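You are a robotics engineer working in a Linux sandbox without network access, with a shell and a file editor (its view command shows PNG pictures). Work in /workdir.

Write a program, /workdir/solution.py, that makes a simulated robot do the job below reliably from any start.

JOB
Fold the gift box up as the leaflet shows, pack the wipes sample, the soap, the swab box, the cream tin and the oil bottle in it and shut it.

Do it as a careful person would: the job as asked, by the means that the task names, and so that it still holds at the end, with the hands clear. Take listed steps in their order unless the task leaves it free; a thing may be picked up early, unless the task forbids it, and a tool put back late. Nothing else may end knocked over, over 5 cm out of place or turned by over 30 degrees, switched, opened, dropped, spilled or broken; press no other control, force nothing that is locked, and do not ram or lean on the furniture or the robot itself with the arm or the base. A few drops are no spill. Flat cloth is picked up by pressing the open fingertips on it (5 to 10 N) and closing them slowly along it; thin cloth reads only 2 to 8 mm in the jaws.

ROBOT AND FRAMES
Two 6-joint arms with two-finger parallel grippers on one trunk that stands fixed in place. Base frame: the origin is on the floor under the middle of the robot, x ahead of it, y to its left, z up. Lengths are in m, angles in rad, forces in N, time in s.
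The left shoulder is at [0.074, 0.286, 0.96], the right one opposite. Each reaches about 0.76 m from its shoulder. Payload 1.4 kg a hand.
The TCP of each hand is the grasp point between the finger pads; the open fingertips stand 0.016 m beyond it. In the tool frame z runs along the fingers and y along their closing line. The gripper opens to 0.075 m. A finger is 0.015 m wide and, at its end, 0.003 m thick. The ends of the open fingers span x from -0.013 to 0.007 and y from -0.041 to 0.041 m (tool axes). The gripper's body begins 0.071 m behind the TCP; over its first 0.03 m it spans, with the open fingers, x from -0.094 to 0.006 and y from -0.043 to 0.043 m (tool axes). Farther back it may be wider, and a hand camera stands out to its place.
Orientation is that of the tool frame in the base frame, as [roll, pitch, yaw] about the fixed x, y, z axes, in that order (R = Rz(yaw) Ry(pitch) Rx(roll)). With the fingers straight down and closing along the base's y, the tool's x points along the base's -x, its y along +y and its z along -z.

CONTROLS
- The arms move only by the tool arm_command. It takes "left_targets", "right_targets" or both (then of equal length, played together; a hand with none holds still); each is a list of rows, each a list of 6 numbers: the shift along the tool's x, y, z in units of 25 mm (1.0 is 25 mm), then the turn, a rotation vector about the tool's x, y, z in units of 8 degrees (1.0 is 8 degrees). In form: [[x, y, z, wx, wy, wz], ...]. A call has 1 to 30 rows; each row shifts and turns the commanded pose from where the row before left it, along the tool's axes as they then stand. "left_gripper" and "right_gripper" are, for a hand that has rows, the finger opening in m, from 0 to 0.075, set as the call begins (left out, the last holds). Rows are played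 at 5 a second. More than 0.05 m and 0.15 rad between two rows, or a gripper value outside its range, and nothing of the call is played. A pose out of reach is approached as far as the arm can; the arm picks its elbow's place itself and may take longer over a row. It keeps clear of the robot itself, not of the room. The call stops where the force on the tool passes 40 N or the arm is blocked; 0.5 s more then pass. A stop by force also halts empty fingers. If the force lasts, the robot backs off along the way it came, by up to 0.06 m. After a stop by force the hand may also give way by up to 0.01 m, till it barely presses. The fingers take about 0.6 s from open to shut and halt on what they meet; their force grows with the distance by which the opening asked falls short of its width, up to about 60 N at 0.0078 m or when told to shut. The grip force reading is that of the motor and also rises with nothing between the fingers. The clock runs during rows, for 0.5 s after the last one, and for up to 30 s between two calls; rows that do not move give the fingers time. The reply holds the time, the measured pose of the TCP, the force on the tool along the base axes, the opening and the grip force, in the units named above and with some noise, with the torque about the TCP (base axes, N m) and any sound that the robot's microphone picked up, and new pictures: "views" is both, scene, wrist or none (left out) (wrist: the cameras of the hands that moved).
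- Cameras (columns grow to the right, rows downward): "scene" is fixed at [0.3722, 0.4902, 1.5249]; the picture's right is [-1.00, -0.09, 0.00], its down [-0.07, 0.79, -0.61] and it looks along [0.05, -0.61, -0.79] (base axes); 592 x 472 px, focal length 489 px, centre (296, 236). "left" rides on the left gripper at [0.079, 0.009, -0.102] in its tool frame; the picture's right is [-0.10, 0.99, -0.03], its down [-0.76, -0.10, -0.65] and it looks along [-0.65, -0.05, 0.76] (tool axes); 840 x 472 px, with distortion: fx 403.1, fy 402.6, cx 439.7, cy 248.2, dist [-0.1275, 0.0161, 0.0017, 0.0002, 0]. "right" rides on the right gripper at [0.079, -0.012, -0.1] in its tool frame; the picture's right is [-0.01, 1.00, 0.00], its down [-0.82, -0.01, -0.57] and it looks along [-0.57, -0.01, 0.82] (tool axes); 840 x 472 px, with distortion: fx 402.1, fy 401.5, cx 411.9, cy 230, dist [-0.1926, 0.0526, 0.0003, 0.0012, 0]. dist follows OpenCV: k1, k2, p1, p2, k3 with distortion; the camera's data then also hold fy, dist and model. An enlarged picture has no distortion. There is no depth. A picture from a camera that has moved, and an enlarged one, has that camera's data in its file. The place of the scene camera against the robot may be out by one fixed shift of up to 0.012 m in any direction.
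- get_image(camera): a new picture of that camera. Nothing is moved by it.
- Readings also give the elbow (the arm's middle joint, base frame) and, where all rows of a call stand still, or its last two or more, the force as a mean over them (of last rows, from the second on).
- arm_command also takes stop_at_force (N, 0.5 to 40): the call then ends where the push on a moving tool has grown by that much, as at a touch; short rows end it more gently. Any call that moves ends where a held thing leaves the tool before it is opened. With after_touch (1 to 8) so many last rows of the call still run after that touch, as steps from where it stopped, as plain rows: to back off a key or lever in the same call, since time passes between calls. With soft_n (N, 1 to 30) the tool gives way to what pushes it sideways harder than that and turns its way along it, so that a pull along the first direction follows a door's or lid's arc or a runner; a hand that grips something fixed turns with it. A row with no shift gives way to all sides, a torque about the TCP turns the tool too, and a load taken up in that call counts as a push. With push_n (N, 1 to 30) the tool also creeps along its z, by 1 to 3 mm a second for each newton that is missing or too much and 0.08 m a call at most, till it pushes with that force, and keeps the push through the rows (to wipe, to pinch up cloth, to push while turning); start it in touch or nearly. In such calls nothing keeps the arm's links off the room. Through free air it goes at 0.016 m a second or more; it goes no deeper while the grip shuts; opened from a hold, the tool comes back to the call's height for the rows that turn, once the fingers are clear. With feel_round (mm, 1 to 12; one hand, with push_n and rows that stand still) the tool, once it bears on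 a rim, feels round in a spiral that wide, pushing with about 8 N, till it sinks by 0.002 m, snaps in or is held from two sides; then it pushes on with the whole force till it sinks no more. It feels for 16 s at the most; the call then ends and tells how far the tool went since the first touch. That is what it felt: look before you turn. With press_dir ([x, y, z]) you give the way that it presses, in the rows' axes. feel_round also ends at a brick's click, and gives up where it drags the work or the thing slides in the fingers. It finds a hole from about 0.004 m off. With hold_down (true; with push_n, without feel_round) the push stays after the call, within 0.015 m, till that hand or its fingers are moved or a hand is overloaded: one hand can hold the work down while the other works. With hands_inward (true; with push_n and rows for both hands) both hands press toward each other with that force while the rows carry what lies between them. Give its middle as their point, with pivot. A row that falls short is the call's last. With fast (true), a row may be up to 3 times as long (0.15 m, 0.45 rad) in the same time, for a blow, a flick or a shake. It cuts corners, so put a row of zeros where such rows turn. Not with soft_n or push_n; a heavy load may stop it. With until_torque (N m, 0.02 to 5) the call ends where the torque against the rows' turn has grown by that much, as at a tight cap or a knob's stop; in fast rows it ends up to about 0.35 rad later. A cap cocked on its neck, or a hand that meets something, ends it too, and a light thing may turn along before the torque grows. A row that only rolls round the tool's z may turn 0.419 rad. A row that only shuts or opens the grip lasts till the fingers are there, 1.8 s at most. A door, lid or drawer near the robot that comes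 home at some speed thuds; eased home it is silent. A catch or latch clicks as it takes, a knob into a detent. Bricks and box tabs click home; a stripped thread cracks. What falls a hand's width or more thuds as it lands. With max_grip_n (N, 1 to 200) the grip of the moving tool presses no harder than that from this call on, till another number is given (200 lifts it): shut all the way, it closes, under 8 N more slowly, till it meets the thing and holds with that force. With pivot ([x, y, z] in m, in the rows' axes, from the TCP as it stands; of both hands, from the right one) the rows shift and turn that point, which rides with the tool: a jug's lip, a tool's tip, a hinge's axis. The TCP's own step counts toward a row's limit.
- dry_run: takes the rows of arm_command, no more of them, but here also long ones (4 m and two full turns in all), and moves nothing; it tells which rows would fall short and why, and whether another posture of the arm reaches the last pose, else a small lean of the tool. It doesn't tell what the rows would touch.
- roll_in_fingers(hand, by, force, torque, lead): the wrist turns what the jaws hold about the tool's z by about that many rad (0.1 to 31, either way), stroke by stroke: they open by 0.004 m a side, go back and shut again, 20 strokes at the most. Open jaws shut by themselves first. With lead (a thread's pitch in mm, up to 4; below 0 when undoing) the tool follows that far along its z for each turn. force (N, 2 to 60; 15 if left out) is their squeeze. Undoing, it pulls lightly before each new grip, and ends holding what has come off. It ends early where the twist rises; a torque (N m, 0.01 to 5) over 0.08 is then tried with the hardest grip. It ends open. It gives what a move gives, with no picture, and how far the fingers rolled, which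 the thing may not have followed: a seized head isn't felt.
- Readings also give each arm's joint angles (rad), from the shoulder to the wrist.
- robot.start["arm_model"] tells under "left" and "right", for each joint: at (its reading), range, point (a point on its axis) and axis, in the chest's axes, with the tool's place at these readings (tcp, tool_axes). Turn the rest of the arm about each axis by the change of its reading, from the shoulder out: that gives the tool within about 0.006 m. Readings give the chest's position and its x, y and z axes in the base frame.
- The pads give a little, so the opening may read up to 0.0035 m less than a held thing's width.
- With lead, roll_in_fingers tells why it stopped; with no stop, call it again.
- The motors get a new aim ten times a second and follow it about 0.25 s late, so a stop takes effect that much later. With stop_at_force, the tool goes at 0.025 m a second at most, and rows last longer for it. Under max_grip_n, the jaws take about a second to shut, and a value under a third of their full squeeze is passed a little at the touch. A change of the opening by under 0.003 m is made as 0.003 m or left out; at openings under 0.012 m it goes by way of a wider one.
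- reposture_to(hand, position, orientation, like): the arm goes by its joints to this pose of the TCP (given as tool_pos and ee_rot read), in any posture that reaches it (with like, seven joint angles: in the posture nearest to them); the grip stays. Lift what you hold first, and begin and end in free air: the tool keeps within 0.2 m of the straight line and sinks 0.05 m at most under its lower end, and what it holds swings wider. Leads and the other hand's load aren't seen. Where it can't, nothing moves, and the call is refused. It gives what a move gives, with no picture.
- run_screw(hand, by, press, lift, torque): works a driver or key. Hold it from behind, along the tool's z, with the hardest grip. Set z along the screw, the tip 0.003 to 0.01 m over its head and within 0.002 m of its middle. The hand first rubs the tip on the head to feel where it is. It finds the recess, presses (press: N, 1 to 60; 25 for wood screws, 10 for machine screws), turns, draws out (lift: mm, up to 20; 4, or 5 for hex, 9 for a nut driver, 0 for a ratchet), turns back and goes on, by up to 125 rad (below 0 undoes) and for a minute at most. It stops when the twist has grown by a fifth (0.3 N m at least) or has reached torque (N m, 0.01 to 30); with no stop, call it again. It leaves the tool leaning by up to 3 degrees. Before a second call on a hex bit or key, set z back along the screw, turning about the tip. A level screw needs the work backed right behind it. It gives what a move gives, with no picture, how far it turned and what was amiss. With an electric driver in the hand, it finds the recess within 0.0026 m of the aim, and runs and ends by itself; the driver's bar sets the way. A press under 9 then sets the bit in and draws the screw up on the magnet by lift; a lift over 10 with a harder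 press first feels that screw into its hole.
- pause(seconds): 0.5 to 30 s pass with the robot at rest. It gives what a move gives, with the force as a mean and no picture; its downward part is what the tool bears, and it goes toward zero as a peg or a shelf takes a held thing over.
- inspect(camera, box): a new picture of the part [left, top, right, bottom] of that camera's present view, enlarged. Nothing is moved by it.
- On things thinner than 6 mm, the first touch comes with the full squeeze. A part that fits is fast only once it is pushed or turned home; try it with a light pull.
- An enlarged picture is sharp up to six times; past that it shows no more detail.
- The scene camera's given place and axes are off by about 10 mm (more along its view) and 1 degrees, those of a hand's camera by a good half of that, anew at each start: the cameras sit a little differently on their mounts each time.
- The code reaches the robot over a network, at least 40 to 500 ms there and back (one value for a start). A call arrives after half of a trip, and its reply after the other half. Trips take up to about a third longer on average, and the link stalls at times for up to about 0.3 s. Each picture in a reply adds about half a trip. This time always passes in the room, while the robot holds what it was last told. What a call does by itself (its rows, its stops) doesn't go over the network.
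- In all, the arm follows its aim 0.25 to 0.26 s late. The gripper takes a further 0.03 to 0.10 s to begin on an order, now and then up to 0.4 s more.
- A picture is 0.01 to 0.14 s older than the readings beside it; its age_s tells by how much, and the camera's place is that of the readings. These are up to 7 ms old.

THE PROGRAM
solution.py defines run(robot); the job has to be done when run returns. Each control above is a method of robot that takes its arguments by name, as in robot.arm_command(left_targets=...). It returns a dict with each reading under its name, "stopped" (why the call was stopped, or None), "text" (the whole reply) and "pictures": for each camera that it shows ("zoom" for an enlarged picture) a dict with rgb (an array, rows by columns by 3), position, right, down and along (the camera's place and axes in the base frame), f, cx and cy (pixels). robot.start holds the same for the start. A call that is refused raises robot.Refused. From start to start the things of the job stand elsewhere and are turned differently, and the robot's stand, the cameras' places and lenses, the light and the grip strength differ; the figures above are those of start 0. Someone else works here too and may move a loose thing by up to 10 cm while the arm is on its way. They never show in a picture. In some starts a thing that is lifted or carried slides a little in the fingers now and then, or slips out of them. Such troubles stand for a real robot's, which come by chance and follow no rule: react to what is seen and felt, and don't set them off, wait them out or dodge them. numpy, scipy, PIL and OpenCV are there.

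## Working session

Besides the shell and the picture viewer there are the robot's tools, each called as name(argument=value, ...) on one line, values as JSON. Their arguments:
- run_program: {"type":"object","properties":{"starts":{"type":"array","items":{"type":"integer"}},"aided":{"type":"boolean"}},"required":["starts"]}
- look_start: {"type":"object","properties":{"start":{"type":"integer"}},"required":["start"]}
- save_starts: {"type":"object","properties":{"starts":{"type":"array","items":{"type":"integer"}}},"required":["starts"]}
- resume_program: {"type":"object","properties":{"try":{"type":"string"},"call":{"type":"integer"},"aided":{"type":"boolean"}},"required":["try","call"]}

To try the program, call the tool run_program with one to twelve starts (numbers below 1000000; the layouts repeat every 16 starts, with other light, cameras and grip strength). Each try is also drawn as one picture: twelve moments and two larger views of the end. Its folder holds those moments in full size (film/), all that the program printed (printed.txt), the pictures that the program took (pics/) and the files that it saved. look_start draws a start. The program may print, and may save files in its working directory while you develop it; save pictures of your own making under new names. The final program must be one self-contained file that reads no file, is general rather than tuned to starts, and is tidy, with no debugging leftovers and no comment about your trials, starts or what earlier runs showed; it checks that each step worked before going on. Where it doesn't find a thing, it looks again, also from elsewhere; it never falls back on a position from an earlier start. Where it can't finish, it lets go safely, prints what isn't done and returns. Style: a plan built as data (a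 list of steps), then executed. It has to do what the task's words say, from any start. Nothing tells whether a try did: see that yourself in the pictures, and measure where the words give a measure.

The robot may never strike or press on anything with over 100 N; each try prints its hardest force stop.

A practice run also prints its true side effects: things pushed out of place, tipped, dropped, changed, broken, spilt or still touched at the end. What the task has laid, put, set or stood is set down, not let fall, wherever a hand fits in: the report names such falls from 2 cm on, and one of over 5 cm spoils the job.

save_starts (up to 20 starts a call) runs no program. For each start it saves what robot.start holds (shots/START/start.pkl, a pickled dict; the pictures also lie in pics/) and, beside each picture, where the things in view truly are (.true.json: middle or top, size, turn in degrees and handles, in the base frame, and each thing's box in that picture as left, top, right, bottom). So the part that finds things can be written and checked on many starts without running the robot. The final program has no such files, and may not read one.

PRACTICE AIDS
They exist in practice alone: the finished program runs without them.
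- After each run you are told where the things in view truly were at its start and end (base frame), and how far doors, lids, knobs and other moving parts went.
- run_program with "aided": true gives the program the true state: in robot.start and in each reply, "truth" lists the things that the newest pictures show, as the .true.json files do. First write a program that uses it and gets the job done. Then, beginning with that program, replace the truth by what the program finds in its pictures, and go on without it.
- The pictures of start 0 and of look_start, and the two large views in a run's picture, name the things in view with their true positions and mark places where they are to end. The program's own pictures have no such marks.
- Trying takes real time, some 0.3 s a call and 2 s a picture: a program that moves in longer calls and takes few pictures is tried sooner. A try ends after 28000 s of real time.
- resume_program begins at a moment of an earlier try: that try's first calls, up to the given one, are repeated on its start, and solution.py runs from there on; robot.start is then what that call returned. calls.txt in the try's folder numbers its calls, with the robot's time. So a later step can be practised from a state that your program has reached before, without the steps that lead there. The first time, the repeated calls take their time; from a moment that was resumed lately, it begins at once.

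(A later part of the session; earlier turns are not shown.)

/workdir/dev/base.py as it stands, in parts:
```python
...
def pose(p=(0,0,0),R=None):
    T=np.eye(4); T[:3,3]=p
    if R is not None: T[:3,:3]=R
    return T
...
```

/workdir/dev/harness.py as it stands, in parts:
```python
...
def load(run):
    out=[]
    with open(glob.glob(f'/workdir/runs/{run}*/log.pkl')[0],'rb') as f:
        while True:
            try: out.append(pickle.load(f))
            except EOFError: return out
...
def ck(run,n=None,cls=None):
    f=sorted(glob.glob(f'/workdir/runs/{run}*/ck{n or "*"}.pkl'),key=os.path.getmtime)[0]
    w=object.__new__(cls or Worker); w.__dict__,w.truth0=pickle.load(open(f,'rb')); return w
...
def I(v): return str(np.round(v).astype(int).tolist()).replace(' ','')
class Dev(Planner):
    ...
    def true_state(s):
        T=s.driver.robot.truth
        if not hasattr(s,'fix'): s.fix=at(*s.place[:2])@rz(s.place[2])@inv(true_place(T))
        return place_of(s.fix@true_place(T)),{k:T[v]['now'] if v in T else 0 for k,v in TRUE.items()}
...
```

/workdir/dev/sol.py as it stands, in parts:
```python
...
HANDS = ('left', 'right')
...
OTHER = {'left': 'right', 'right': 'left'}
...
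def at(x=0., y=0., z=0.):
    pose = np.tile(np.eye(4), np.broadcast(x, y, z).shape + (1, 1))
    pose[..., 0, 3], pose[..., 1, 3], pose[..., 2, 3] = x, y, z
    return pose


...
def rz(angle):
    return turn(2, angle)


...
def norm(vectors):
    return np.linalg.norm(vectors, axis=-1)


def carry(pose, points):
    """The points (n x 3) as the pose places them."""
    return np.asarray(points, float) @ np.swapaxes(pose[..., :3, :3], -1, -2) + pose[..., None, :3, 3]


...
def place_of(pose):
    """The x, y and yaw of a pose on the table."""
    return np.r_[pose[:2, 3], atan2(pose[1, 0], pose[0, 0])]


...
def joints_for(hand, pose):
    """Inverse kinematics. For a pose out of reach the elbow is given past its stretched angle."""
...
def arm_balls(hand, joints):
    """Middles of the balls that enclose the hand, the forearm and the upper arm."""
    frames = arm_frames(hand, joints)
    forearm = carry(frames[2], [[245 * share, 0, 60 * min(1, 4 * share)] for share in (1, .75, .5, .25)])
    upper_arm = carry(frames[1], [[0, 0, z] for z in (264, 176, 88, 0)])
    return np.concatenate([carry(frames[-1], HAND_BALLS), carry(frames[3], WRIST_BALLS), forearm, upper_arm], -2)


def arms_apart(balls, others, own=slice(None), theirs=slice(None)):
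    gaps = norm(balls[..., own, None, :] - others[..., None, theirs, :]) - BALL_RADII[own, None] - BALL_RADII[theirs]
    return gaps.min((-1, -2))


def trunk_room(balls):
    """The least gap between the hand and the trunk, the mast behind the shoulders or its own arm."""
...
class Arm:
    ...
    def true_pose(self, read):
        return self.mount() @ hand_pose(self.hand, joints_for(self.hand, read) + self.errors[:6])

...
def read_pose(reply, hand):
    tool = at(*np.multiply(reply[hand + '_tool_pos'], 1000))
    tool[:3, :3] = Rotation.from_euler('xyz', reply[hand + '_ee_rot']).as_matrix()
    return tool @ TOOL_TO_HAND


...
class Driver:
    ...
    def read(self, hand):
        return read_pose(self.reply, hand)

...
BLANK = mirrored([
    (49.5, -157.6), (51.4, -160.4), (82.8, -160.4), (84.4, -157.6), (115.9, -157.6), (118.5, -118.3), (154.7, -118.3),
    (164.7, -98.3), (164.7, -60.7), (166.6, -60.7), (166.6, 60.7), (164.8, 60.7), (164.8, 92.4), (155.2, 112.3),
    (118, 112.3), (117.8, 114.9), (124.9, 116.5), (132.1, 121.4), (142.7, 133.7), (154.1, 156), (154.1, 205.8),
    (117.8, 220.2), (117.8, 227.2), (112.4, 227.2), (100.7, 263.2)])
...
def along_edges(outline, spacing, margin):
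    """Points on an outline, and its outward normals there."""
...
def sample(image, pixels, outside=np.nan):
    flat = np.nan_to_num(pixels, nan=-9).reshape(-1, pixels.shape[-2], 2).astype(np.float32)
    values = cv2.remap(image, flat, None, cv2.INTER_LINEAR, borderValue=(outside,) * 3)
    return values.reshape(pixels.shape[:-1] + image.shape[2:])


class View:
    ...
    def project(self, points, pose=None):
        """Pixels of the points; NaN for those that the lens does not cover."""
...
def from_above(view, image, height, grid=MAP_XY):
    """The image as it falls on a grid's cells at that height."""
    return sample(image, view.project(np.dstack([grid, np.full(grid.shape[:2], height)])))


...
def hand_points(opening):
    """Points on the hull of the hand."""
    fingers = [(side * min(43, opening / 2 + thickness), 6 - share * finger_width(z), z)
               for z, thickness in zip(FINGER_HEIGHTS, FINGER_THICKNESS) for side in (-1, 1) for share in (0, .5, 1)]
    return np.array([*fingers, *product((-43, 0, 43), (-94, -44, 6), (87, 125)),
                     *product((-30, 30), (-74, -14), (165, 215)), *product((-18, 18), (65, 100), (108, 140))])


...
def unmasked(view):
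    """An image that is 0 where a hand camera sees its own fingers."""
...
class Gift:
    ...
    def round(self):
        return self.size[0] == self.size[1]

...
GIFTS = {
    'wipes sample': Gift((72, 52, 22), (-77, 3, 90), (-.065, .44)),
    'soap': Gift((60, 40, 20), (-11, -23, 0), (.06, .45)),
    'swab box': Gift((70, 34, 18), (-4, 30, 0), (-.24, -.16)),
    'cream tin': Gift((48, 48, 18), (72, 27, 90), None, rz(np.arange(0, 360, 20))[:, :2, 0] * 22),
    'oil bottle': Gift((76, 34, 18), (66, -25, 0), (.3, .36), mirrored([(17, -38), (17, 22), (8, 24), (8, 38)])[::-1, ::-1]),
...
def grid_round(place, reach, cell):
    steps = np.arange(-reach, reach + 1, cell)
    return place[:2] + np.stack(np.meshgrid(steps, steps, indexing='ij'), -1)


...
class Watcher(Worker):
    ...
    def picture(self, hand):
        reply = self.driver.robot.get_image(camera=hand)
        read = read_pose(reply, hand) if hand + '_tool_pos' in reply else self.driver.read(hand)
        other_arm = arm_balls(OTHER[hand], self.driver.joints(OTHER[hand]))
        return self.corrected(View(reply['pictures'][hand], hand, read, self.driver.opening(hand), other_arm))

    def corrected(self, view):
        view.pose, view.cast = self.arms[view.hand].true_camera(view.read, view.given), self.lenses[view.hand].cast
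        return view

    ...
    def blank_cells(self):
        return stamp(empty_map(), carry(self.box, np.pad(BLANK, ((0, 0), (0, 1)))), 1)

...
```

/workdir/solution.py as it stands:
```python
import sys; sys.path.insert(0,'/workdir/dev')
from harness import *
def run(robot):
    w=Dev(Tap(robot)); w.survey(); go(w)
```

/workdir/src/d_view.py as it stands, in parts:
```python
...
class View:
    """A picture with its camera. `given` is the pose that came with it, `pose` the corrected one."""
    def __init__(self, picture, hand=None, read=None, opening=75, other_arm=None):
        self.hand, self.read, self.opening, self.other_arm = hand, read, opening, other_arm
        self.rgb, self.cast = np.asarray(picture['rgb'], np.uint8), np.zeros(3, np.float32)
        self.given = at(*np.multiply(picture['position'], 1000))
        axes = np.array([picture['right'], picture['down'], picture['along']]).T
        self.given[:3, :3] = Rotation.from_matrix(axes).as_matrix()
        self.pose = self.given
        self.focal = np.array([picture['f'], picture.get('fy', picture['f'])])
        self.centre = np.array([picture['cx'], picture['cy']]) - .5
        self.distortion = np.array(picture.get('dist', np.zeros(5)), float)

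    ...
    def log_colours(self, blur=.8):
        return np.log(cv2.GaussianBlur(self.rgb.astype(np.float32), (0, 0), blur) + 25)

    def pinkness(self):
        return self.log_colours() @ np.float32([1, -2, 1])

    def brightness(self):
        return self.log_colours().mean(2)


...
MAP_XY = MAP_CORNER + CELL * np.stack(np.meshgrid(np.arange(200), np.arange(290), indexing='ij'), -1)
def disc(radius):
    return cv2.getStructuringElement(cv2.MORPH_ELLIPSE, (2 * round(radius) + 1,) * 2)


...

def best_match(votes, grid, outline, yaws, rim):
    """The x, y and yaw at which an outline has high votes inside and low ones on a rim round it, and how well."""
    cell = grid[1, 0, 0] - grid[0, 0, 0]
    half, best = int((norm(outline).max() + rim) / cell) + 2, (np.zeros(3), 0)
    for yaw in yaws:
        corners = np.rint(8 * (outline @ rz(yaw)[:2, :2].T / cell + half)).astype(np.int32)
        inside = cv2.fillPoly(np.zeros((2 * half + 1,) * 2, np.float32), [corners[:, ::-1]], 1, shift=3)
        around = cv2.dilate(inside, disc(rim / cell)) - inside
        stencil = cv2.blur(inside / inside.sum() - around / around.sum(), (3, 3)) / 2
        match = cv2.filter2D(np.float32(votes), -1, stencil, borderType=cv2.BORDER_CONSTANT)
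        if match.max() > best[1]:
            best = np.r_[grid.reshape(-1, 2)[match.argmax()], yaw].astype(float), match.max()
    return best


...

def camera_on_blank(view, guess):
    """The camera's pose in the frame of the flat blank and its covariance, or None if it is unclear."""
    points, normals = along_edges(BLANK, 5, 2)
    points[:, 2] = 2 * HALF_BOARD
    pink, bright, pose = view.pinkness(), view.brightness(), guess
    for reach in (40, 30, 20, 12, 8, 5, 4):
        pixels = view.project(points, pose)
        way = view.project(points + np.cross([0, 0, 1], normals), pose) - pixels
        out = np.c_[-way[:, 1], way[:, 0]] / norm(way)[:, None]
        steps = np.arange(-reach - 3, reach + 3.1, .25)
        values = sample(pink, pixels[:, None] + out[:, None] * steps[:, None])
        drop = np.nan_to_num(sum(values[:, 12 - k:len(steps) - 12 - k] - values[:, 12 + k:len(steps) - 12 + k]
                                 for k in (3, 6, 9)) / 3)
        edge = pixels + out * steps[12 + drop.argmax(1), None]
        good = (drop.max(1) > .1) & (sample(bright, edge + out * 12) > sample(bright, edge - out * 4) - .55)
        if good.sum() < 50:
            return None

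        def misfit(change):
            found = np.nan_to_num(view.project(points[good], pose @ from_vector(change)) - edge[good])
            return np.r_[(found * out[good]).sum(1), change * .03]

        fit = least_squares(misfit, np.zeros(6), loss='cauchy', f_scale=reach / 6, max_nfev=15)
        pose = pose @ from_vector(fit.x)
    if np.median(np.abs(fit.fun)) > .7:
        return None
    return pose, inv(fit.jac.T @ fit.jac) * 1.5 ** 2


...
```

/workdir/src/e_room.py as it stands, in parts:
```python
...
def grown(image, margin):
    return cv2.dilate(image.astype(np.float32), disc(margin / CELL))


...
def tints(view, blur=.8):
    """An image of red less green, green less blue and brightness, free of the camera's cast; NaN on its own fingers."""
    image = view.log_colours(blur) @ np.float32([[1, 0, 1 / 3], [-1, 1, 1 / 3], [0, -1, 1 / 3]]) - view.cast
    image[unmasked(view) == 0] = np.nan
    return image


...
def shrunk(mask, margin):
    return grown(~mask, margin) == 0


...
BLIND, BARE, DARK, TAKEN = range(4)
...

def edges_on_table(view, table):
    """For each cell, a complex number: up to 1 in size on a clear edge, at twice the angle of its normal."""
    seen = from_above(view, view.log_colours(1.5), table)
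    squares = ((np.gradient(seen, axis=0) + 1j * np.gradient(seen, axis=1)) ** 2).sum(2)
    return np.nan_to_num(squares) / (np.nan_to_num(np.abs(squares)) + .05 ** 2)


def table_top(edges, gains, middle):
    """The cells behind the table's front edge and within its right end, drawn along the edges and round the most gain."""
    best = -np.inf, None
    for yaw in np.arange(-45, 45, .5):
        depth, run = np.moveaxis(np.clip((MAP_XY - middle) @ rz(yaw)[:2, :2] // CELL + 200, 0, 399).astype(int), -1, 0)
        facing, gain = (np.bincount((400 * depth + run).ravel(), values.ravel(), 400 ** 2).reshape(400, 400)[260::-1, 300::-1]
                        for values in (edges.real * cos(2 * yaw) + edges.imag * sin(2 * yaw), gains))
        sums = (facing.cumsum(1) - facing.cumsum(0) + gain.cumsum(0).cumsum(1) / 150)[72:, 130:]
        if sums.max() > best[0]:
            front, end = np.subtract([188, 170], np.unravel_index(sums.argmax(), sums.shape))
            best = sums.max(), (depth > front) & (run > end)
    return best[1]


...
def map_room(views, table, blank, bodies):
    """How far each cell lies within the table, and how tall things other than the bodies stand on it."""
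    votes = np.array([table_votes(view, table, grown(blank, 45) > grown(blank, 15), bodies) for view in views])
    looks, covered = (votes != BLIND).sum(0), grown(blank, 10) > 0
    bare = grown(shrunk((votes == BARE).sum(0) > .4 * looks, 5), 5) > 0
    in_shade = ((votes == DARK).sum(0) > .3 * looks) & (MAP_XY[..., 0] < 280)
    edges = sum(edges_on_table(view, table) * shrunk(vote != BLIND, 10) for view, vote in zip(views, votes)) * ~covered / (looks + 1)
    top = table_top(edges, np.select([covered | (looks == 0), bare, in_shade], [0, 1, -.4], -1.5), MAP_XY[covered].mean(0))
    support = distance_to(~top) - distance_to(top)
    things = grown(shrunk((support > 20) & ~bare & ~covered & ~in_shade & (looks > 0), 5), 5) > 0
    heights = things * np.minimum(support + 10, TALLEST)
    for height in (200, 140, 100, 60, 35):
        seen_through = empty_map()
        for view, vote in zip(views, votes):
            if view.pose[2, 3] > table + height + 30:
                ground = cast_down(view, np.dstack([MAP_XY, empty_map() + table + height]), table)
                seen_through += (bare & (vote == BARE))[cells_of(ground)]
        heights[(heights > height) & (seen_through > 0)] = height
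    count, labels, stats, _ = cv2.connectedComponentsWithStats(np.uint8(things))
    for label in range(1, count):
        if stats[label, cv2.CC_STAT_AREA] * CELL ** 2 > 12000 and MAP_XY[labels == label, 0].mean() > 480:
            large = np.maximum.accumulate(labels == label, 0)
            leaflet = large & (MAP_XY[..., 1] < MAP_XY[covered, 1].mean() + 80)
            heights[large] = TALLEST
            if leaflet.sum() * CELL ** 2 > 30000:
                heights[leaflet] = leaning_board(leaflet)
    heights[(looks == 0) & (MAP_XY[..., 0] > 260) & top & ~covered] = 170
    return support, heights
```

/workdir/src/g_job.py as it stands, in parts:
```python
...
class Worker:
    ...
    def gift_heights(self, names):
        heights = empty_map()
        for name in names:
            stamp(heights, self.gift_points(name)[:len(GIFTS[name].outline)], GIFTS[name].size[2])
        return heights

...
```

```bash
cd /workdir; dev/step '071_start9' 'fw start' 7 1; dev/step '071_start4' 'fw start' 7 1;  dev/step '071_start1' 'bw push' 6 1; dev/step '071_start[12]' 'lid shut' 14 3; dev/step '071_start14' 'rs bend' 5 2
```

```text
071_start9
 way left [91,-58,27] z [2,0,10] y [-10,1,2] q [-6,38,16,46,-3,-21]
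 415 1 l d[2,-2,3] 0deg F[0,0,-1] o26.0 g0
 416 2 l d[1,-2,2] 0deg F[-1,0,-1] o2.0 g59
 418 3 l d[-4,-1,11] 5deg F[1,-6,-13] o18.1 g59 fw=4 ls=77 rs=83 rfe=75 [240,259,744,15,5]
 419 4 l d[0,-6,6] 0deg F[0,2,-4] o2.1 g59 fw=1 lbe=90 rs=76 rfe=92 [238,267,739,16,0]
 420 5 l d[-2,-3,-2] 1deg F[0,0,1] o22.1 g0
S 411-427 fw start [235,265,17] lbe=90 FAILED
071_start4
 way left [-102,-59,23] z [-2,0,10] y [-10,-1,-2] q [-17,16,50,12,4,-18]
 345 1 l d[1,-2,3] 1deg F[0,0,0] o25.9 g0
 346 2 l d[0,0,2] 0deg F[0,0,-1] o2.2 g51
 348 3 l d[0,-2,1] 1deg F[0,1,-7] o2.2 g51 fw=46 ls=85 lfe=84 [409,261,778,-1,46]
 349 4 l d[1,0,2] 0deg F[-1,1,-3] o2.2 g51 fw=23 ls=78 lfe=93 [409,281,732,-1,0]
 350 5 l d[-1,2,-1] 0deg F[0,-1,0] o22.0 g0
S 341-357 fw start [407,280,-1] fw=23
071_start1
 650 4 l d[2,0,5] 1deg F[0,0,1] o30.6 g0
 way right [50,294,65] z [4,6,7] y [-9,5,0] q [44,16,62,-34,15,-108]
 662 2 l d[3,-1,1] 1deg F[2,0,-18] o0.0 g41
 663 3 r d[15,183,-129] 1deg F[-1,0,0] o0.0 g0 [358,275,739,-173,0]
T trouble: a move ended early (stopped in row 10 (right hand): the force on the tool passed its limit at 40 N (the readings are from after the stop); the commanded pose is now the measured one)
S 642-676 bw push [354,278,-172] FAILED
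071_start1
 way left [0,258,79] z [-3,7,7] y [-10,-2,-2] q [32,58,-23,79,-41,48]
 840 2 r d[-16,-44,-48] 11deg F[-1,-1,-6] o0.0 g40
 843 3 l d[4,12,-7] 3deg F[0,-5,-2] o74.2 g0 bw=91 lid=3 [360,117,750,-17,10]
 844 4 r d[-2,-5,-6] 1deg F[0,0,0] o0.0 g40 bw=66 [348,68,739,-11,0]
 845 5 r d[-1,-3,1] 0deg F[0,2,0] o0.0 g40 rbe=89
 846 6 l d[-15,-24,2] 5deg F[0,-1,1] o74.5 g0 bw=65 [340,41,739,-5,0]
 846 6 r d[6,38,32] 10deg F[-1,-1,-1] o0.0 g40
 847 7 l d[-11,-16,-1] 5deg F[0,-4,0] o74.2 g0 bw=62 lid=11 [336,45,739,-8,0]
 847 7 r d[10,36,44] 9deg F[0,4,-2] o0.0 g39
 848 8 l d[-11,3,-10] 3deg F[1,1,0] o74.5 g0 bw=64 lid=3
 848 8 r d[2,0,-2] 0deg F[0,-1,1] o0.0 g40
 850 9 l d[-32,19,-26] 9deg F[0,0,0] o74.5 g0
 851 10 l d[-2,1,-2] 0deg F[1,-1,1] o74.5 g0 bw=68 [339,36,739,-13,0]
S 822-858 lid shut [333,35,-13] bw=47 rbe=89 FAILED
071_start1
 way left [0,254,85] z [0,7,7] y [-10,0,0] q [13,50,-10,74,-39,36]
 863 2 r d[0,-4,-1] 0deg F[0,1,-14] o0.0 g38 bw=47 lid=1
 866 3 l d[-2,1,-2] 1deg F[0,-1,-2] o74.5 g0 bw=91 lid=62 rbe=92
 867 4 r d[-2,-2,-3] 0deg F[-1,0,0] o0.0 g38
 868 5 r d[1,-1,3] 1deg F[0,0,0] o0.0 g38
 869 6 l d[-3,-5,-1] 1deg F[-1,-7,-1] o74.5 g1 bw=84 lid=70 flap=111 lbe=90 [337,30,739,-13,0]
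 869 6 r d[2,0,5] 0deg F[1,9,-1] o0.0 g38
 870 7 l d[-3,-6,5] 1deg F[1,-8,-5] o74.5 g0 bw=86 lid=81 flap=121 rbe=89
 870 7 r d[2,2,10] 1deg F[0,9,2] o0.0 g38
 871 8 l d[-3,-6,4] 2deg F[1,0,-6] o74.9 g1 flap=92 lw=95 [335,28,739,-13,0]
 871 8 r d[0,-1,-2] 0deg F[0,-1,0] o0.0 g38
 873 9 l d[-4,-6,7] 3deg F[0,0,-15] o74.9 g3 lid=84 rw=108
 874 10 l d[-2,-1,-2] 1deg F[-1,1,1] o74.5 g0
S 858-881 lid shut [329,27,-13] bw=86 lid=84 flap=92 lbe=89 rw=109 FAILED
071_start1
 way left [0,115,95] z [0,7,7] y [-10,0,0] q [-7,36,12,48,-44,9]
 886 2 r d[0,-3,0] 0deg F[-1,2,-15] o0.0 g44 rw=109
 888 3 l d[-5,0,-10] 2deg F[0,0,0] o74.5 g0 lid=82
 889 4 r d[-1,-2,-2] 1deg F[0,0,1] o0.0 g44
 890 5 r d[2,-1,3] 1deg F[0,1,-1] o0.0 g43
 891 6 l d[-5,-7,-6] 2deg F[0,-1,0] o74.5 g0 [334,21,739,-12,0]
 891 6 r d[6,13,10] 4deg F[1,0,0] o0.0 g44
 892 7 l d[-5,-7,0] 3deg F[1,-4,-6] o74.5 g0 lid=83 [334,19,739,-12,0]
 892 7 r d[8,24,28] 7deg F[0,2,-3] o0.0 g43
 893 8 l d[-3,-2,-2] 1deg F[2,0,-3] o74.5 g1 [323,-11,739,-11,0]
 893 8 r d[-1,2,0] 1deg F[0,0,0] o0.0 g43
 895 9 l d[-5,-1,-4] 2deg F[0,0,-14] o74.9 g2 bw=87 lid=96 flap=84 [323,-8,739,-11,0]
 896 10 l d[0,-1,-3] 0deg F[0,-1,0] o74.5 g0
S 881-903 lid shut [317,-9,-12] lid=96 flap=84
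071_start2
 way left [0,257,81] z [-3,7,7] y [-10,-2,-2] q [30,51,-12,75,-42,49]
 803 2 r d[-18,-50,-48] 12deg F[1,3,-8] o0.0 g44
 806 3 l d[-1,11,-5] 3deg F[-1,-4,-1] o74.6 g0 bw=91 lid=6 [322,88,746,-19,3]
 807 4 r d[-1,-1,-1] 0deg F[0,-1,2] o0.0 g44 bw=67 lid=2 [315,47,743,-13,0]
 808 5 r d[-2,-4,-2] 0deg F[0,1,0] o0.0 g44
 809 6 l d[-15,-21,4] 5deg F[-1,-2,1] o74.6 g0 bw=65 [305,20,743,-8,0]
 809 6 r d[-5,46,39] 11deg F[-1,2,-1] o0.0 g44
 810 7 l d[-2,1,-1] 1deg F[-2,-9,1] o73.9 g0 bw=52 lid=10 [300,7,743,-14,0]
 810 7 r d[4,53,67] 14deg F[1,9,-8] o0.0 g44
 811 8 l d[-10,4,-7] 3deg F[0,0,0] o74.6 g0 bw=59 lid=2
 811 8 r d[0,1,-1] 0deg F[-1,-1,1] o0.0 g44
 813 9 l d[-36,21,-23] 9deg F[0,0,0] o74.6 g0 bw=58
 814 10 l d[-1,0,0] 0deg F[-1,0,0] o74.6 g0 bw=66 [299,5,743,-15,0]
S 783-821 lid shut [307,9,-14] flap=50 FAILED
071_start2
 way left [0,255,85] z [0,7,7] y [-10,0,0] q [10,43,2,67,-41,34]
 827 2 r d[0,-3,0] 1deg F[0,5,-17] o0.0 g43 bw=47 lid=1 flap=50
 830 3 l d[0,-3,4] 1deg F[0,-1,-2] o74.9 g0 bw=91 lid=58
 831 4 r d[-5,0,-3] 1deg F[0,-1,1] o0.0 g44
 832 5 r d[-1,0,2] 1deg F[0,1,0] o0.0 g43
 833 6 l d[-2,-7,4] 1deg F[-1,-6,-3] o74.9 g1 lid=60 flap=123 [298,3,743,-15,0]
 833 6 r d[-3,5,6] 2deg F[1,8,-1] o0.0 g44
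 834 7 l d[-2,-5,9] 1deg F[1,-5,-3] o74.9 g0 bw=86 lid=79 flap=126 rbe=91
 834 7 r d[-3,8,13] 3deg F[0,6,0] o0.0 g44
 835 8 l d[0,-5,4] 1deg F[0,1,-4] o74.9 g1 lid=83 flap=92 lbe=89 rbe=89 [297,-3,743,-15,0]
 835 8 r d[-6,0,-1] 1deg F[0,0,1] o0.0 g44
 837 9 l d[-3,0,-4] 0deg F[0,0,-11] o74.9 g1 bw=87 lid=96 flap=84
 838 10 l d[-4,-4,0] 1deg F[1,0,1] o74.9 g0
S 821-845 lid shut [305,2,-14] bw=87 lid=96 flap=84 rbe=89
071_start14
 way left [0,150,3] z [0,0,10] y [0,-10,0] q [22,19,51,23,-1,-86]
 75 1 l d[0,0,1] 0deg F[0,0,0] o75.0 g0
 76 2 l d[20,-7,-1] 0deg F[-3,1,-7] o74.8 g0 [330,206,745,20,0]
T trouble: a move ended early (left hand out of reach, approached as far as the arm can)
S 59-87 rs bend [337,206,20] FAILED
071_start14
 way left [0,150,3] z [0,0,10] y [0,-10,0] q [23,17,54,22,-1,-86]
 91 1 l d[2,1,2] 0deg F[0,0,-1] o75.0 g0
 92 2 l d[14,-5,-1] 1deg F[-3,2,-7] o74.7 g0 [328,205,745,20,0]
T trouble: a move ended early (left hand out of reach, approached as far as the arm can)
S 87-102 rs bend [334,205,20] FAILED
```

```bash
cd /workdir; python - <<'P'
import sys; sys.path.insert(0,'/workdir/dev')
from harness import *
L=load('071_start14')
for n in (75,76,92):
    e=L[n]; print(np.round(e['kw']['left_targets'],2).tolist()[-5:], e['r']['left_tool_pos'], np.round(np.degrees(e['r']['left_joint angles'])),[ (k,v) for k,v in e['r'].items() if 'reach' in k])
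P
grep -E '^M' runs/071_start14/out.txt | head -4; grep -E '^M aside|gift ' runs/071_start1/out.txt;  grep -B12 'S 642-676' runs/071_start1/out.txt | grep '^M'
```

```text
[[-0.01, -0.01, 0.32, -0.0, -0.0, -0.0], [-0.01, -0.01, 0.28, -0.0, -0.0, -0.0], [-0.01, -0.01, 0.24, -0.0, -0.0, -0.0], [-0.0, -0.01, 0.16, -0.0, -0.0, -0.0], [-0.0, -0.0, 0.12, -0.0, -0.0, -0.0]] [0.2938, 0.3421, 0.7634] [-22.  19.   0. 141.  23.  89.  86.] []
[[-0.1, 0.36, 0.03, 0.01, 0.01, 0.0], [-0.1, 0.36, 0.03, 0.01, 0.01, 0.0], [-0.1, 0.36, 0.03, 0.01, 0.01, 0.0], [-0.1, 0.36, 0.03, 0.01, 0.01, 0.0], [0.0, -0.0, 0.0, -0.0, -0.0, 0.0]] [0.275, 0.342, 0.7616] [-23.  16.   0. 145.  22.  89.  85.] [('left hand out of reach, approached as far as the arm can', "row 8 (row 8: the arm would meet the robot's body; short by 0.009 m and 0.0 rad)")]
[[-0.03, 0.34, 0.07, -0.21, -0.03, 0.03], [-0.03, 0.33, 0.08, -0.21, -0.03, 0.03], [-0.11, 0.36, 0.03, 0.01, 0.01, 0.0], [-0.11, 0.36, 0.03, 0.01, 0.01, 0.0], [-0.0, 0.0, 0.0, -0.0, -0.0, 0.0]] [0.2744, 0.3415, 0.7615] [-23.  16.   0. 145.  22.  89.  86.] [('left hand out of reach, approached as far as the arm can', "row 6 (row 6: the arm would meet the robot's body; short by 0.007 m and 0.0 rad)")]
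M slide left [405,201,15] -> [325,201,15] 5s
M slide left [348,206,19] -> [308,206,19] 3s
M slide left [337,206,20] -> [317,206,20] 3s
M slide left [333,201,20] -> [353,201,60] 4s
  gift swab box [323,-35,-72] true [324,-34,-72] 0 [0.737, 0.755]
M aside swab box [325,-33,-72] [324,-116,25]
  gift wipes sample [355,-208,-171] true [361,-204,-87] 0 [0.737, 0.759]
  gift wipes sample [357,-205,-81] true [361,-204,-87] 0 [0.737, 0.759]
  gift wipes sample [359,-205,-90] true [361,-204,-87] 0 [0.737, 0.759]
  gift soap [555,-71,-15] true [551,-71,163] 0 [0.737, 0.757]
  gift swab box [328,-117,-156] true [322,-120,26] 0 [0.737, 0.755]
  gift cream tin [289,-207,0] true [292,-201,-76] 0 [0.737, 0.755]
  gift oil bottle [429,-133,99] true [428,-131,99] 0 [0.737, 0.755]
M slide left [349,112,-54] -> [349,272,-174] 9s
```

```bash
cd /workdir; python - <<'P'
import sys; sys.path.insert(0,'/workdir/dev')
from harness import *
L=load('071_start14')
for n in (76,92):
    r=L[n]['r']; q={h:joints_for(h,read_pose(r,h)) for h in HANDS}; B={h:arm_balls(h,q[h]) for h in HANDS}
    print(I(q['left']),I(q['right']),r['right_tool_pos'],arms_apart(B['left'],B['right']),trunk_room(B['left']), I(B['left'][:11]))
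L=load('071_start1'); w=ck('071_start1',642,Dev)
for n in (660,661,662,663):
    r=L[n]['r']; H=w.arms['right'].true_pose(read_pose(r,'right')); hp=carry(H,hand_points(0)); print(n,L[n]['name'],I(H[:3,3]),I(hp[hp[:,2].argsort()[[0,12,20]]]),I(hp[hp[:,0].argmin()]),r['right_ft_force'],w.table)
print(L[663]['r']['text'][:300]); print({k:I(v) for k,v in w.gifts.items()})
P
ls runs/068*; grep -oh "would meet[a-z' ]*" runs/*/calls.txt runs/*/out.txt 2>/dev/null| sort | uniq -c
```

```text
[23,16,55,22,-1,-85] [-59,5,4,80,0,0] [0.1882, -0.5164, 1.0013] 515.1999276752497 52.74822666042708 [[275,342,752],[270,362,786],[264,386,826],[265,387,861],[267,389,900],[306,265,871],[292,308,870],[268,390,927],[225,371,903],[314,409,928],[274,392,955]]
[23,16,55,22,-1,-86] [-60,5,5,80,0,0] [0.1872, -0.5181, 0.9994] 515.1457666577926 52.357076642234475 [[274,341,752],[269,361,786],[263,385,826],[264,386,861],[266,387,901],[307,264,870],[292,307,870],[267,388,927],[224,370,903],[313,407,928],[273,390,956]]
arms.pkl
calls.txt
film
film.png
pics
printed.txt
solution.py
     12 would meet the other arm
      3 would meet the robot's bodyTraceback (most recent call last):
  File "<stdin>", line 9, in <module>
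  File "/workdir/dev/sol.py", line 221, in read_pose
    tool = at(*np.multiply(reply[hand + '_tool_pos'], 1000))
                           ~~~~~^^^^^^^^^^^^^^^^^^^^
KeyError: 'right_tool_pos'
```

```bash
cd /workdir; cat runs/068*/solution.py; python - <<'P'
import sys; sys.path.insert(0,'/workdir/dev')
from harness import *
L=load('071_start1'); w=ck('071_start1',642,Dev)
for n in (662,663):
    r=L[n]['r']; H=w.arms['right'].true_pose(read_pose(r,'right')); hp=carry(H,hand_points(0)); print(n,L[n]['name'],I(H[:3,3]),I(hp[hp[:,2].argsort()[[0,12,20]]]),I(hp[hp[:,0].argmin()]),r['right_ft_force'],w.table)
print(np.round(L[663]['kw']['right_targets'][:12],2)[:,:3].tolist()); print({k:I(v) for k,v in w.gifts.items()})
P
```

```text
import sys; sys.path.insert(0,'/workdir/dev')
from feas import *
def run(robot):
    w=Worker(robot); d=w.driver; rng=np.random.default_rng(1); out=[]
    def pick(h,n):
        x,y,z,way,lean,roll=rng.uniform([230,-120,800,-180,0,-180],[450,120,1000,180,45,180],(n,6)).T
        T=at(x,y,z)@rz(way)@ry(lean)@rz(roll); q=joints_for(h,T); k=(joint_room(q)>4)&(trunk_room(arm_balls(h,q))>20); return T[k],q[k]
    w.travel('right',PARKED['right'])
    for k in range(14):
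        T,q=pick('left',200); q=q[T[:,2,3]>850][0]; w.travel('left',q,settle=2); ql=joints_for('left',d.read('left')); B=arm_balls('left',ql)
        T,q=pick('right',6000); g=arms_apart(arm_balls('right',q),B); n=0
        for Ti,qi,gi in zip(T,q,g):
            if not -25<gi<65: continue
            A=d.commanded['right']; path=joints_for('right',np.array([at(*(A[:3,3]*(1-s)+Ti[:3,3]*s))@blend(at(*-A[:3,3])@A,at(*-Ti[:3,3])@Ti,s) for s in np.linspace(0,1,20)]))
            if joint_room(path).min()<2 or arms_apart(arm_balls('right',path),B).min()<gi-1: continue
            tools=np.array([A,Ti])@inv(TOOL_TO_HAND); row=(to_vector(inv(tools[0])@tools[1])/[25,25,25,8,8,8]).tolist()
            out.append((ql,qi,robot.dry_run(right_targets=[row])['text'])); n+=1
            if n>=70: break
    pickle.dump(out,open('arms.pkl','wb'))
662 arm_command [188,-511,984] [[189,-517,983],[197,-540,1008],[217,-547,1025]] [122,-438,1126] [0.4, -0.5, 0.3] 734.9480459618101
663 arm_command [188,-511,984] [[189,-517,983],[197,-540,1008],[217,-547,1025]] [122,-438,1126] [0.4, -1.0, 0.0] 734.9480459618101Traceback (most recent call last):
  File "<stdin>", line 6, in <module>
KeyError: 'right_targets'
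```

```bash
cd /workdir; sed -i "s#/workdir/runs/{run}\*/#/workdir/runs/{run if '_' in run else run+'*'}/#g; s#f'/workdir/runs/{run if '_' in run else run+'\*'}/log.pkl'#f\"/workdir/runs/{run if '_' in run else run+'*'}/log.pkl\"#; s#f'/workdir/runs/{run if '_' in run else run+'\*'}/ck{n or \"\*\"}.pkl'#f\"/workdir/runs/{run if '_' in run else run+'*'}/ck{n or '*'}.pkl\"#" dev/harness.py; grep -n "workdir/runs" dev/harness.py; python - <<'P'
import sys; sys.path.insert(0,'/workdir/dev')
from harness import *
L=load('071_start1'); w=ck('071_start1',642,Dev)
for n in (662,663):
    r=L[n]['r']; H=w.arms['right'].true_pose(read_pose(r,'right')); hp=carry(H,hand_points(0)); print(n,L[n]['name'],I(H[:3,3]),I(hp[hp[:,2].argsort()[[0,12,20]]]),I(hp[hp[:,0].argmin()]),r['right_ft_force'],w.table)
print(np.round(L[663]['kw']['right_targets'][:12],2)[:,:3].tolist()); print({k:I(v) for k,v in w.gifts.items()})
P
```

```text
12:    with open(glob.glob(f"/workdir/runs/{run if '_' in run else run+'*'}/log.pkl")[0],'rb') as f:
36:    f=sorted(glob.glob(f"/workdir/runs/{run if '_' in run else run+'*'}/ck{n or '*'}.pkl"),key=os.path.getmtime)[0]
662 arm_command [337,-26,798] [[342,-30,797],[334,-48,813],[282,-42,821]] [200,-155,930] [0.5, 0.3, -0.5] 734.9480459618101
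663 arm_command [364,35,742] [[358,36,740],[329,26,756],[355,-1,765]] [229,-97,872] [-0.7, -0.2, -0.1] 734.9480459618101
[[-0.04, 0.52, 0.5], [-0.04, 0.52, 0.5], [-0.04, 0.52, 0.5], [-0.02, -0.46, 0.59], [-0.02, -0.46, 0.59], [-0.02, -0.46, 0.59], [0.05, -0.28, 0.3], [0.02, -0.39, 0.34], [-0.0, -0.59, 0.38], [-0.02, -0.63, -0.03], [-0.04, -0.42, -0.17], [-0.04, -0.42, -0.17]]
{'wipes sample': '[359,-200,-90]', 'soap': '[552,-70,-15]', 'swab box': '[324,-116,25]', 'oil bottle': '[429,-133,99]', 'cream tin': '[244,-56,0]'}
```

```bash
cd /workdir; cat > /tmp/v.py <<'P'
import sys; sys.path.insert(0,'/workdir/dev')
from harness import *
rows=[]
for r in ('1','7','9','10','4','13'):
    w=ck('071_start'+r,cls=Dev); T=w.truth0; row=[]
    for name,k in (('cream tin',3),('tub nozzle',1),('wipes sample',2),('swab box',1),('soap',1),('oil bottle',1)):
        c=carry(w.fix,[np.array(T[name]['centre'])*1000])[0]; c[2]=w.table+18
        vs=[w.corrected(v) for v in w.views]; vs=[v for v in vs if sample(unmasked(v),v.project(c+np.array([[30,0,0],[-30,0,0],[0,30,0],[0,-30,0]])),0).min()>.5]
        vs.sort(key=lambda v:norm(v.pose[:3,3]-c)**2/(v.pose[2,3]-c[2]))
        for v in (vs*3)[:k]: row.append(np.uint8(np.nan_to_num(from_above(v,v.rgb.astype(np.float32),c[2],grid_round(c,60,1))))[::-1,::-1,::-1])
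        if not vs: row+=[row[0]*0]*k
    rows.append(np.hstack(row))
cv2.imwrite('/tmp/v.png',np.vstack(rows))
P
python /tmp/v.py; grep -hE 'gift |aside' runs/071_start{9,4,10}/out.txt
```

```text
  gift cream tin [0] true [185,138,-153] 0 [0.737, 0.755]
  gift oil bottle [327,140,123] true [330,142,121] 0 [0.737, 0.755]
  gift oil bottle [0] true [202,582,163] 0 [0.737, 0.755]
  gift swab box [428,173,-45] true [430,178,135] 0 [0.737, 0.755]
M aside swab box [430,178,-45] [245,598,67]
  gift swab box [340,47,-45] true [342,49,135] 0 [0.731, 0.749]
M aside swab box [340,48,-45] [456,593,141]
  gift wipes sample [549,56,-81] true [549,58,102] 0 [0.731, 0.753]
  gift soap [456,43,-105] true [457,44,-104] 0 [0.731, 0.751]
  gift swab box [0] true [461,589,-39] 0 [0.731, 0.749]
  gift swab box [460,590,-42] true [461,589,-39] 0 [0.731, 0.749]
  gift cream tin [498,-55,0] true [500,-54,-154] 0 [0.731, 0.749]
  gift oil bottle [387,-88,21] true [388,-86,21] 0 [0.731, 0.749]
  gift wipes sample [282,-162,-9] true [284,-160,166] 0 [0.731, 0.753]
  gift soap [351,-224,-87] true [350,-221,-89] 0 [0.731, 0.751]
  gift swab box [438,-247,-138] true [437,-245,-139] 0 [0.731, 0.749]
```

View /tmp/v.png

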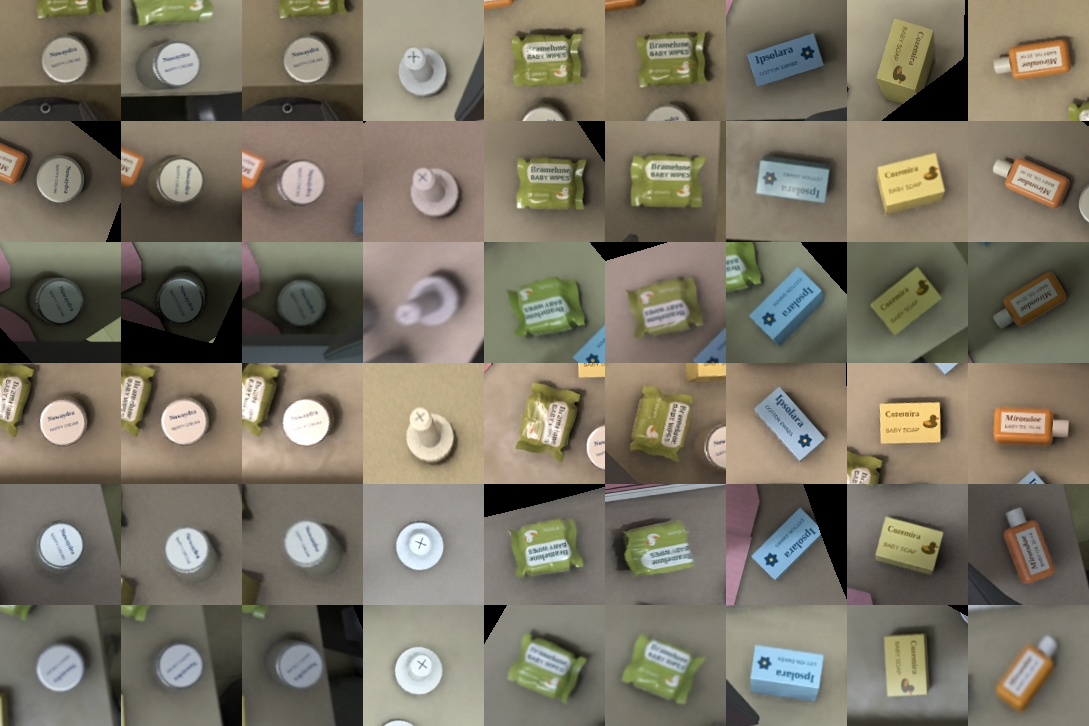

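```bash
cd /workdir
python - <<'P'
s=open('src/d_view.py').read()
a=s.index('def best_match'); b=s.index('def camera_on_blank')
s=s[:a]+'''def edges_of(image, faint):
    """For each cell, a complex number: near 1 in size on an edge that is more than faint, at twice the angle of its normal."""
    squares = np.nan_to_num(np.atleast_3d((np.gradient(image, axis=0) + 1j * np.gradient(image, axis=1)) ** 2).sum(2))
    return squares / (np.abs(squares) + faint ** 2)


def best_match(votes, edges, grid, outline, yaws, rim):
    """The x, y and yaw at which an outline follows the edges, with high votes inside and low ones round it, and how well."""
    cell = grid[1, 0, 0] - grid[0, 0, 0]
    half, best = int((norm(outline).max() + rim) / cell) + 2, (np.zeros(3), 0)
    for yaw in yaws:
        corners = np.rint(8 * (outline @ rz(yaw)[:2, :2].T / cell + half)).astype(np.int32)
        inside = cv2.blur(cv2.fillPoly(np.zeros((2 * half + 1,) * 2, np.float32), [corners[:, ::-1]], 1, shift=3), (3, 3))
        around, border = cv2.dilate(inside, disc(rim / cell)) - inside, edges_of(inside, .3)
        border /= np.abs(border).sum()
        match = sum(cv2.filter2D(np.float32(image), -1, np.float32(stencil), borderType=cv2.BORDER_CONSTANT) for image, stencil in (
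            (votes / 4, inside / inside.sum() - around / around.sum()), (edges.real / 2, border.real), (edges.imag / 2, border.imag)))
        if match.max() > best[1]:
            best = np.r_[grid.reshape(-1, 2)[match.argmax()], yaw].astype(float), match.max()
    return best


def find_blank(view, height):
    """Rough x, y and yaw of the flat blank, and how well it matches."""
    pink, bright = (from_above(view, image, height) for image in (view.pinkness(), view.brightness()))
    lit = bright > np.nanpercentile(bright, 80) - .55
    if lit.sum() < 500:
        return np.zeros(3), 0
    middle = (np.percentile(pink[lit], 15) + np.percentile(pink[lit], 97)) / 2
    votes = np.where(lit, np.clip((pink - middle) / .1, -1, 1), 0)
    return best_match(2 * votes, 0 * votes, MAP_XY, BLANK, range(-180, 180, 3), 20)


'''+s[b:]
s=s.replace("self.rgb, self.cast = np.asarray(picture['rgb'], np.uint8), np.zeros(3, np.float32)","self.rgb = np.asarray(picture['rgb'], np.uint8)")
open('src/d_view.py','w').write(s)
s=open('src/e_room.py').read()
a=s.index('def edges_on_table'); b=s.index('def table_top'); s=s[:a]+s[b:]
s=s.replace("    edges = sum(edges_on_table(view, table) * shrunk(vote != BLIND, 10) for view, vote in zip(views, votes)) * ~covered / (looks + 1)",
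"""    edges = sum(edges_of(from_above(view, view.log_colours(1.5), table), .05) * shrunk(vote != BLIND, 10)
                for view, vote in zip(views, votes)) * ~covered / (looks + 1)""")
s=s.replace(" - view.cast\n","\n").replace(", free of the camera's cast; NaN on its own fingers","; NaN on the camera's own fingers")
open('src/e_room.py','w').write(s)
P
dev/build; cat > dev/data.py <<'P'
import sys; sys.path.insert(0,'/workdir/dev')
from harness import *
def frames(run,cls=Dev):
    """yields (n, worker set to the truth, view, name of previous call) for each wrist picture"""
    w=ck(run,cls=cls); T={}; w.driver.robot=type('R',(),dict(truth=T)); w.views=w.sightings=[]; last=None
    for e in load(run):
        r=e['r']
        for t in r.get('truth') or []: T[t['name']]=dict(t,_n=e['n'])
        if 'left_tool_pos' in r: last=r
        if e['name']=='get_image' and e['kw']['camera'] in HANDS:
            h=e['kw']['camera']; p=r['pictures'][h]
            def view(h=h,p=p,last=last): return w.corrected(View(dict(p,rgb=cv2.imdecode(p['rgb'],1)),h,read_pose(last,h),last[h+'_opening']*1000,arm_balls(OTHER[h],joints_for(OTHER[h],read_pose(last,OTHER[h])))))
            w.place,w.angles=w.true_state(); w.T=T
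            w.gifts={k:place_of(w.fix@at(*np.array(T[k]['centre'][:2])*1000)@rz(T[k]['yaw'])) for k in GIFTS if k in T}
            yield e['n'],w,view
P
cat > /tmp/c.py <<'P'
import sys; sys.path.insert(0,'/workdir/dev')
from data import *
for run in ['069_start0','069_start8','069_start11']+[f'071_start{i}' for i in (1,2,4,7,9,10,13,14)]:
    w=ck(run,cls=Dev); T=w.truth0; D={}
    bare=(w.support>20)&(grown(np.maximum(w.fixed,w.gift_heights(w.gifts))+w.blank_cells(),30)==0)
    for v in w.views:
        w.corrected(v); t=tints(v); a=from_above(v,t,w.table); tb=np.nanmedian(a[bare],0)
        D.setdefault('table',[]).append(tb); D.setdefault('card',[]).append(np.nanmedian(a[w.blank_cells()>0],0)-tb)
        for k,g in GIFTS.items():
            F=at(z=w.table)@w.fix@at(*np.array(T[k]['centre'][:2])*1000)@rz(T[k]['yaw']); pts=along_edges(g.outline*.8,4,.1)[0]+[0,0,g.size[2]-2]
            c=sample(t,v.project(carry(F,pts)))
            if not np.isnan(c).any(): D.setdefault(k[:4],[]).append(np.median(c,0)-tb)
    print(run[9:],*[k+I(np.nanmedian(x,0)[:2]*100)+('±%d'%(100*norm(np.nanstd(x,0)[:2]))) for k,x in sorted(D.items())])
P
python /tmp/c.py 2>/dev/null
```

```text
0 card[18,-15]±5 crea[-7,-10]±1 oil [20,22]±5 soap[-1,37]±0 swab[-23,-28]±3 table[1,8]±4 wipe[-9,24]±12
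8 card[22,-21]±2 crea[-2,-14]±0 oil [24,16]±9 soap[4,19]±2 swab[-20,-30]±1 table[1,23]±2 wipe[-2,3]±9
11 card[14,-12]±1 crea[-7,-7]±1 oil [14,16]±4 soap[-2,28]±15 swab[-24,-22]±0 table[7,6]±3 wipe[-4,7]±8
1 card[21,-22]±2 crea[-4,-12]±0 oil [17,14]±9 soap[2,27]±2 swab[-24,-24]±2 table[6,16]±5 wipe[-8,15]±11
2 card[20,-23]±1 crea[-5,-16]±1 oil [22,18]±10 soap[2,33]±2 swab[-24,-31]±1 table[4,16]±5 wipe[-9,25]±8
4 card[18,-17]±1 crea[-7,-7]±1 oil [13,7]±10 soap[-1,27]±2 swab[-29,-21]±2 table[3,4]±1 wipe[-4,1]±12
7 card[21,-14]±1 crea[-6,-5]±1 oil [24,21]±12 soap[1,27]±3 swab[-24,-17]±4 table[10,10]±3 wipe[-8,24]±10
9 card[21,-20]±3 crea[-3,-9]±2 oil [27,29]±17 soap[-1,28]±3 swab[-27,-23]±8 table[3,10]±8 wipe[-7,12]±8
10 card[23,-17]±2 crea[-2,-9]±4 oil [17,21]±16 soap[4,27]±3 swab[-22,-25]±7 table[10,18]±3 wipe[-2,10]±11
13 card[19,-19]±3 crea[-5,-11]±1 oil [13,11]±9 soap[2,21]±6 swab[-24,-25]±4 table[1,8]±2 wipe[-7,13]±12
14 card[18,-18]±1 crea[-7,-10]±0 oil [21,14]±13 soap[-2,25]±13 swab[-25,-26]±1 table[1,15]±5 wipe[-11,27]±11
```

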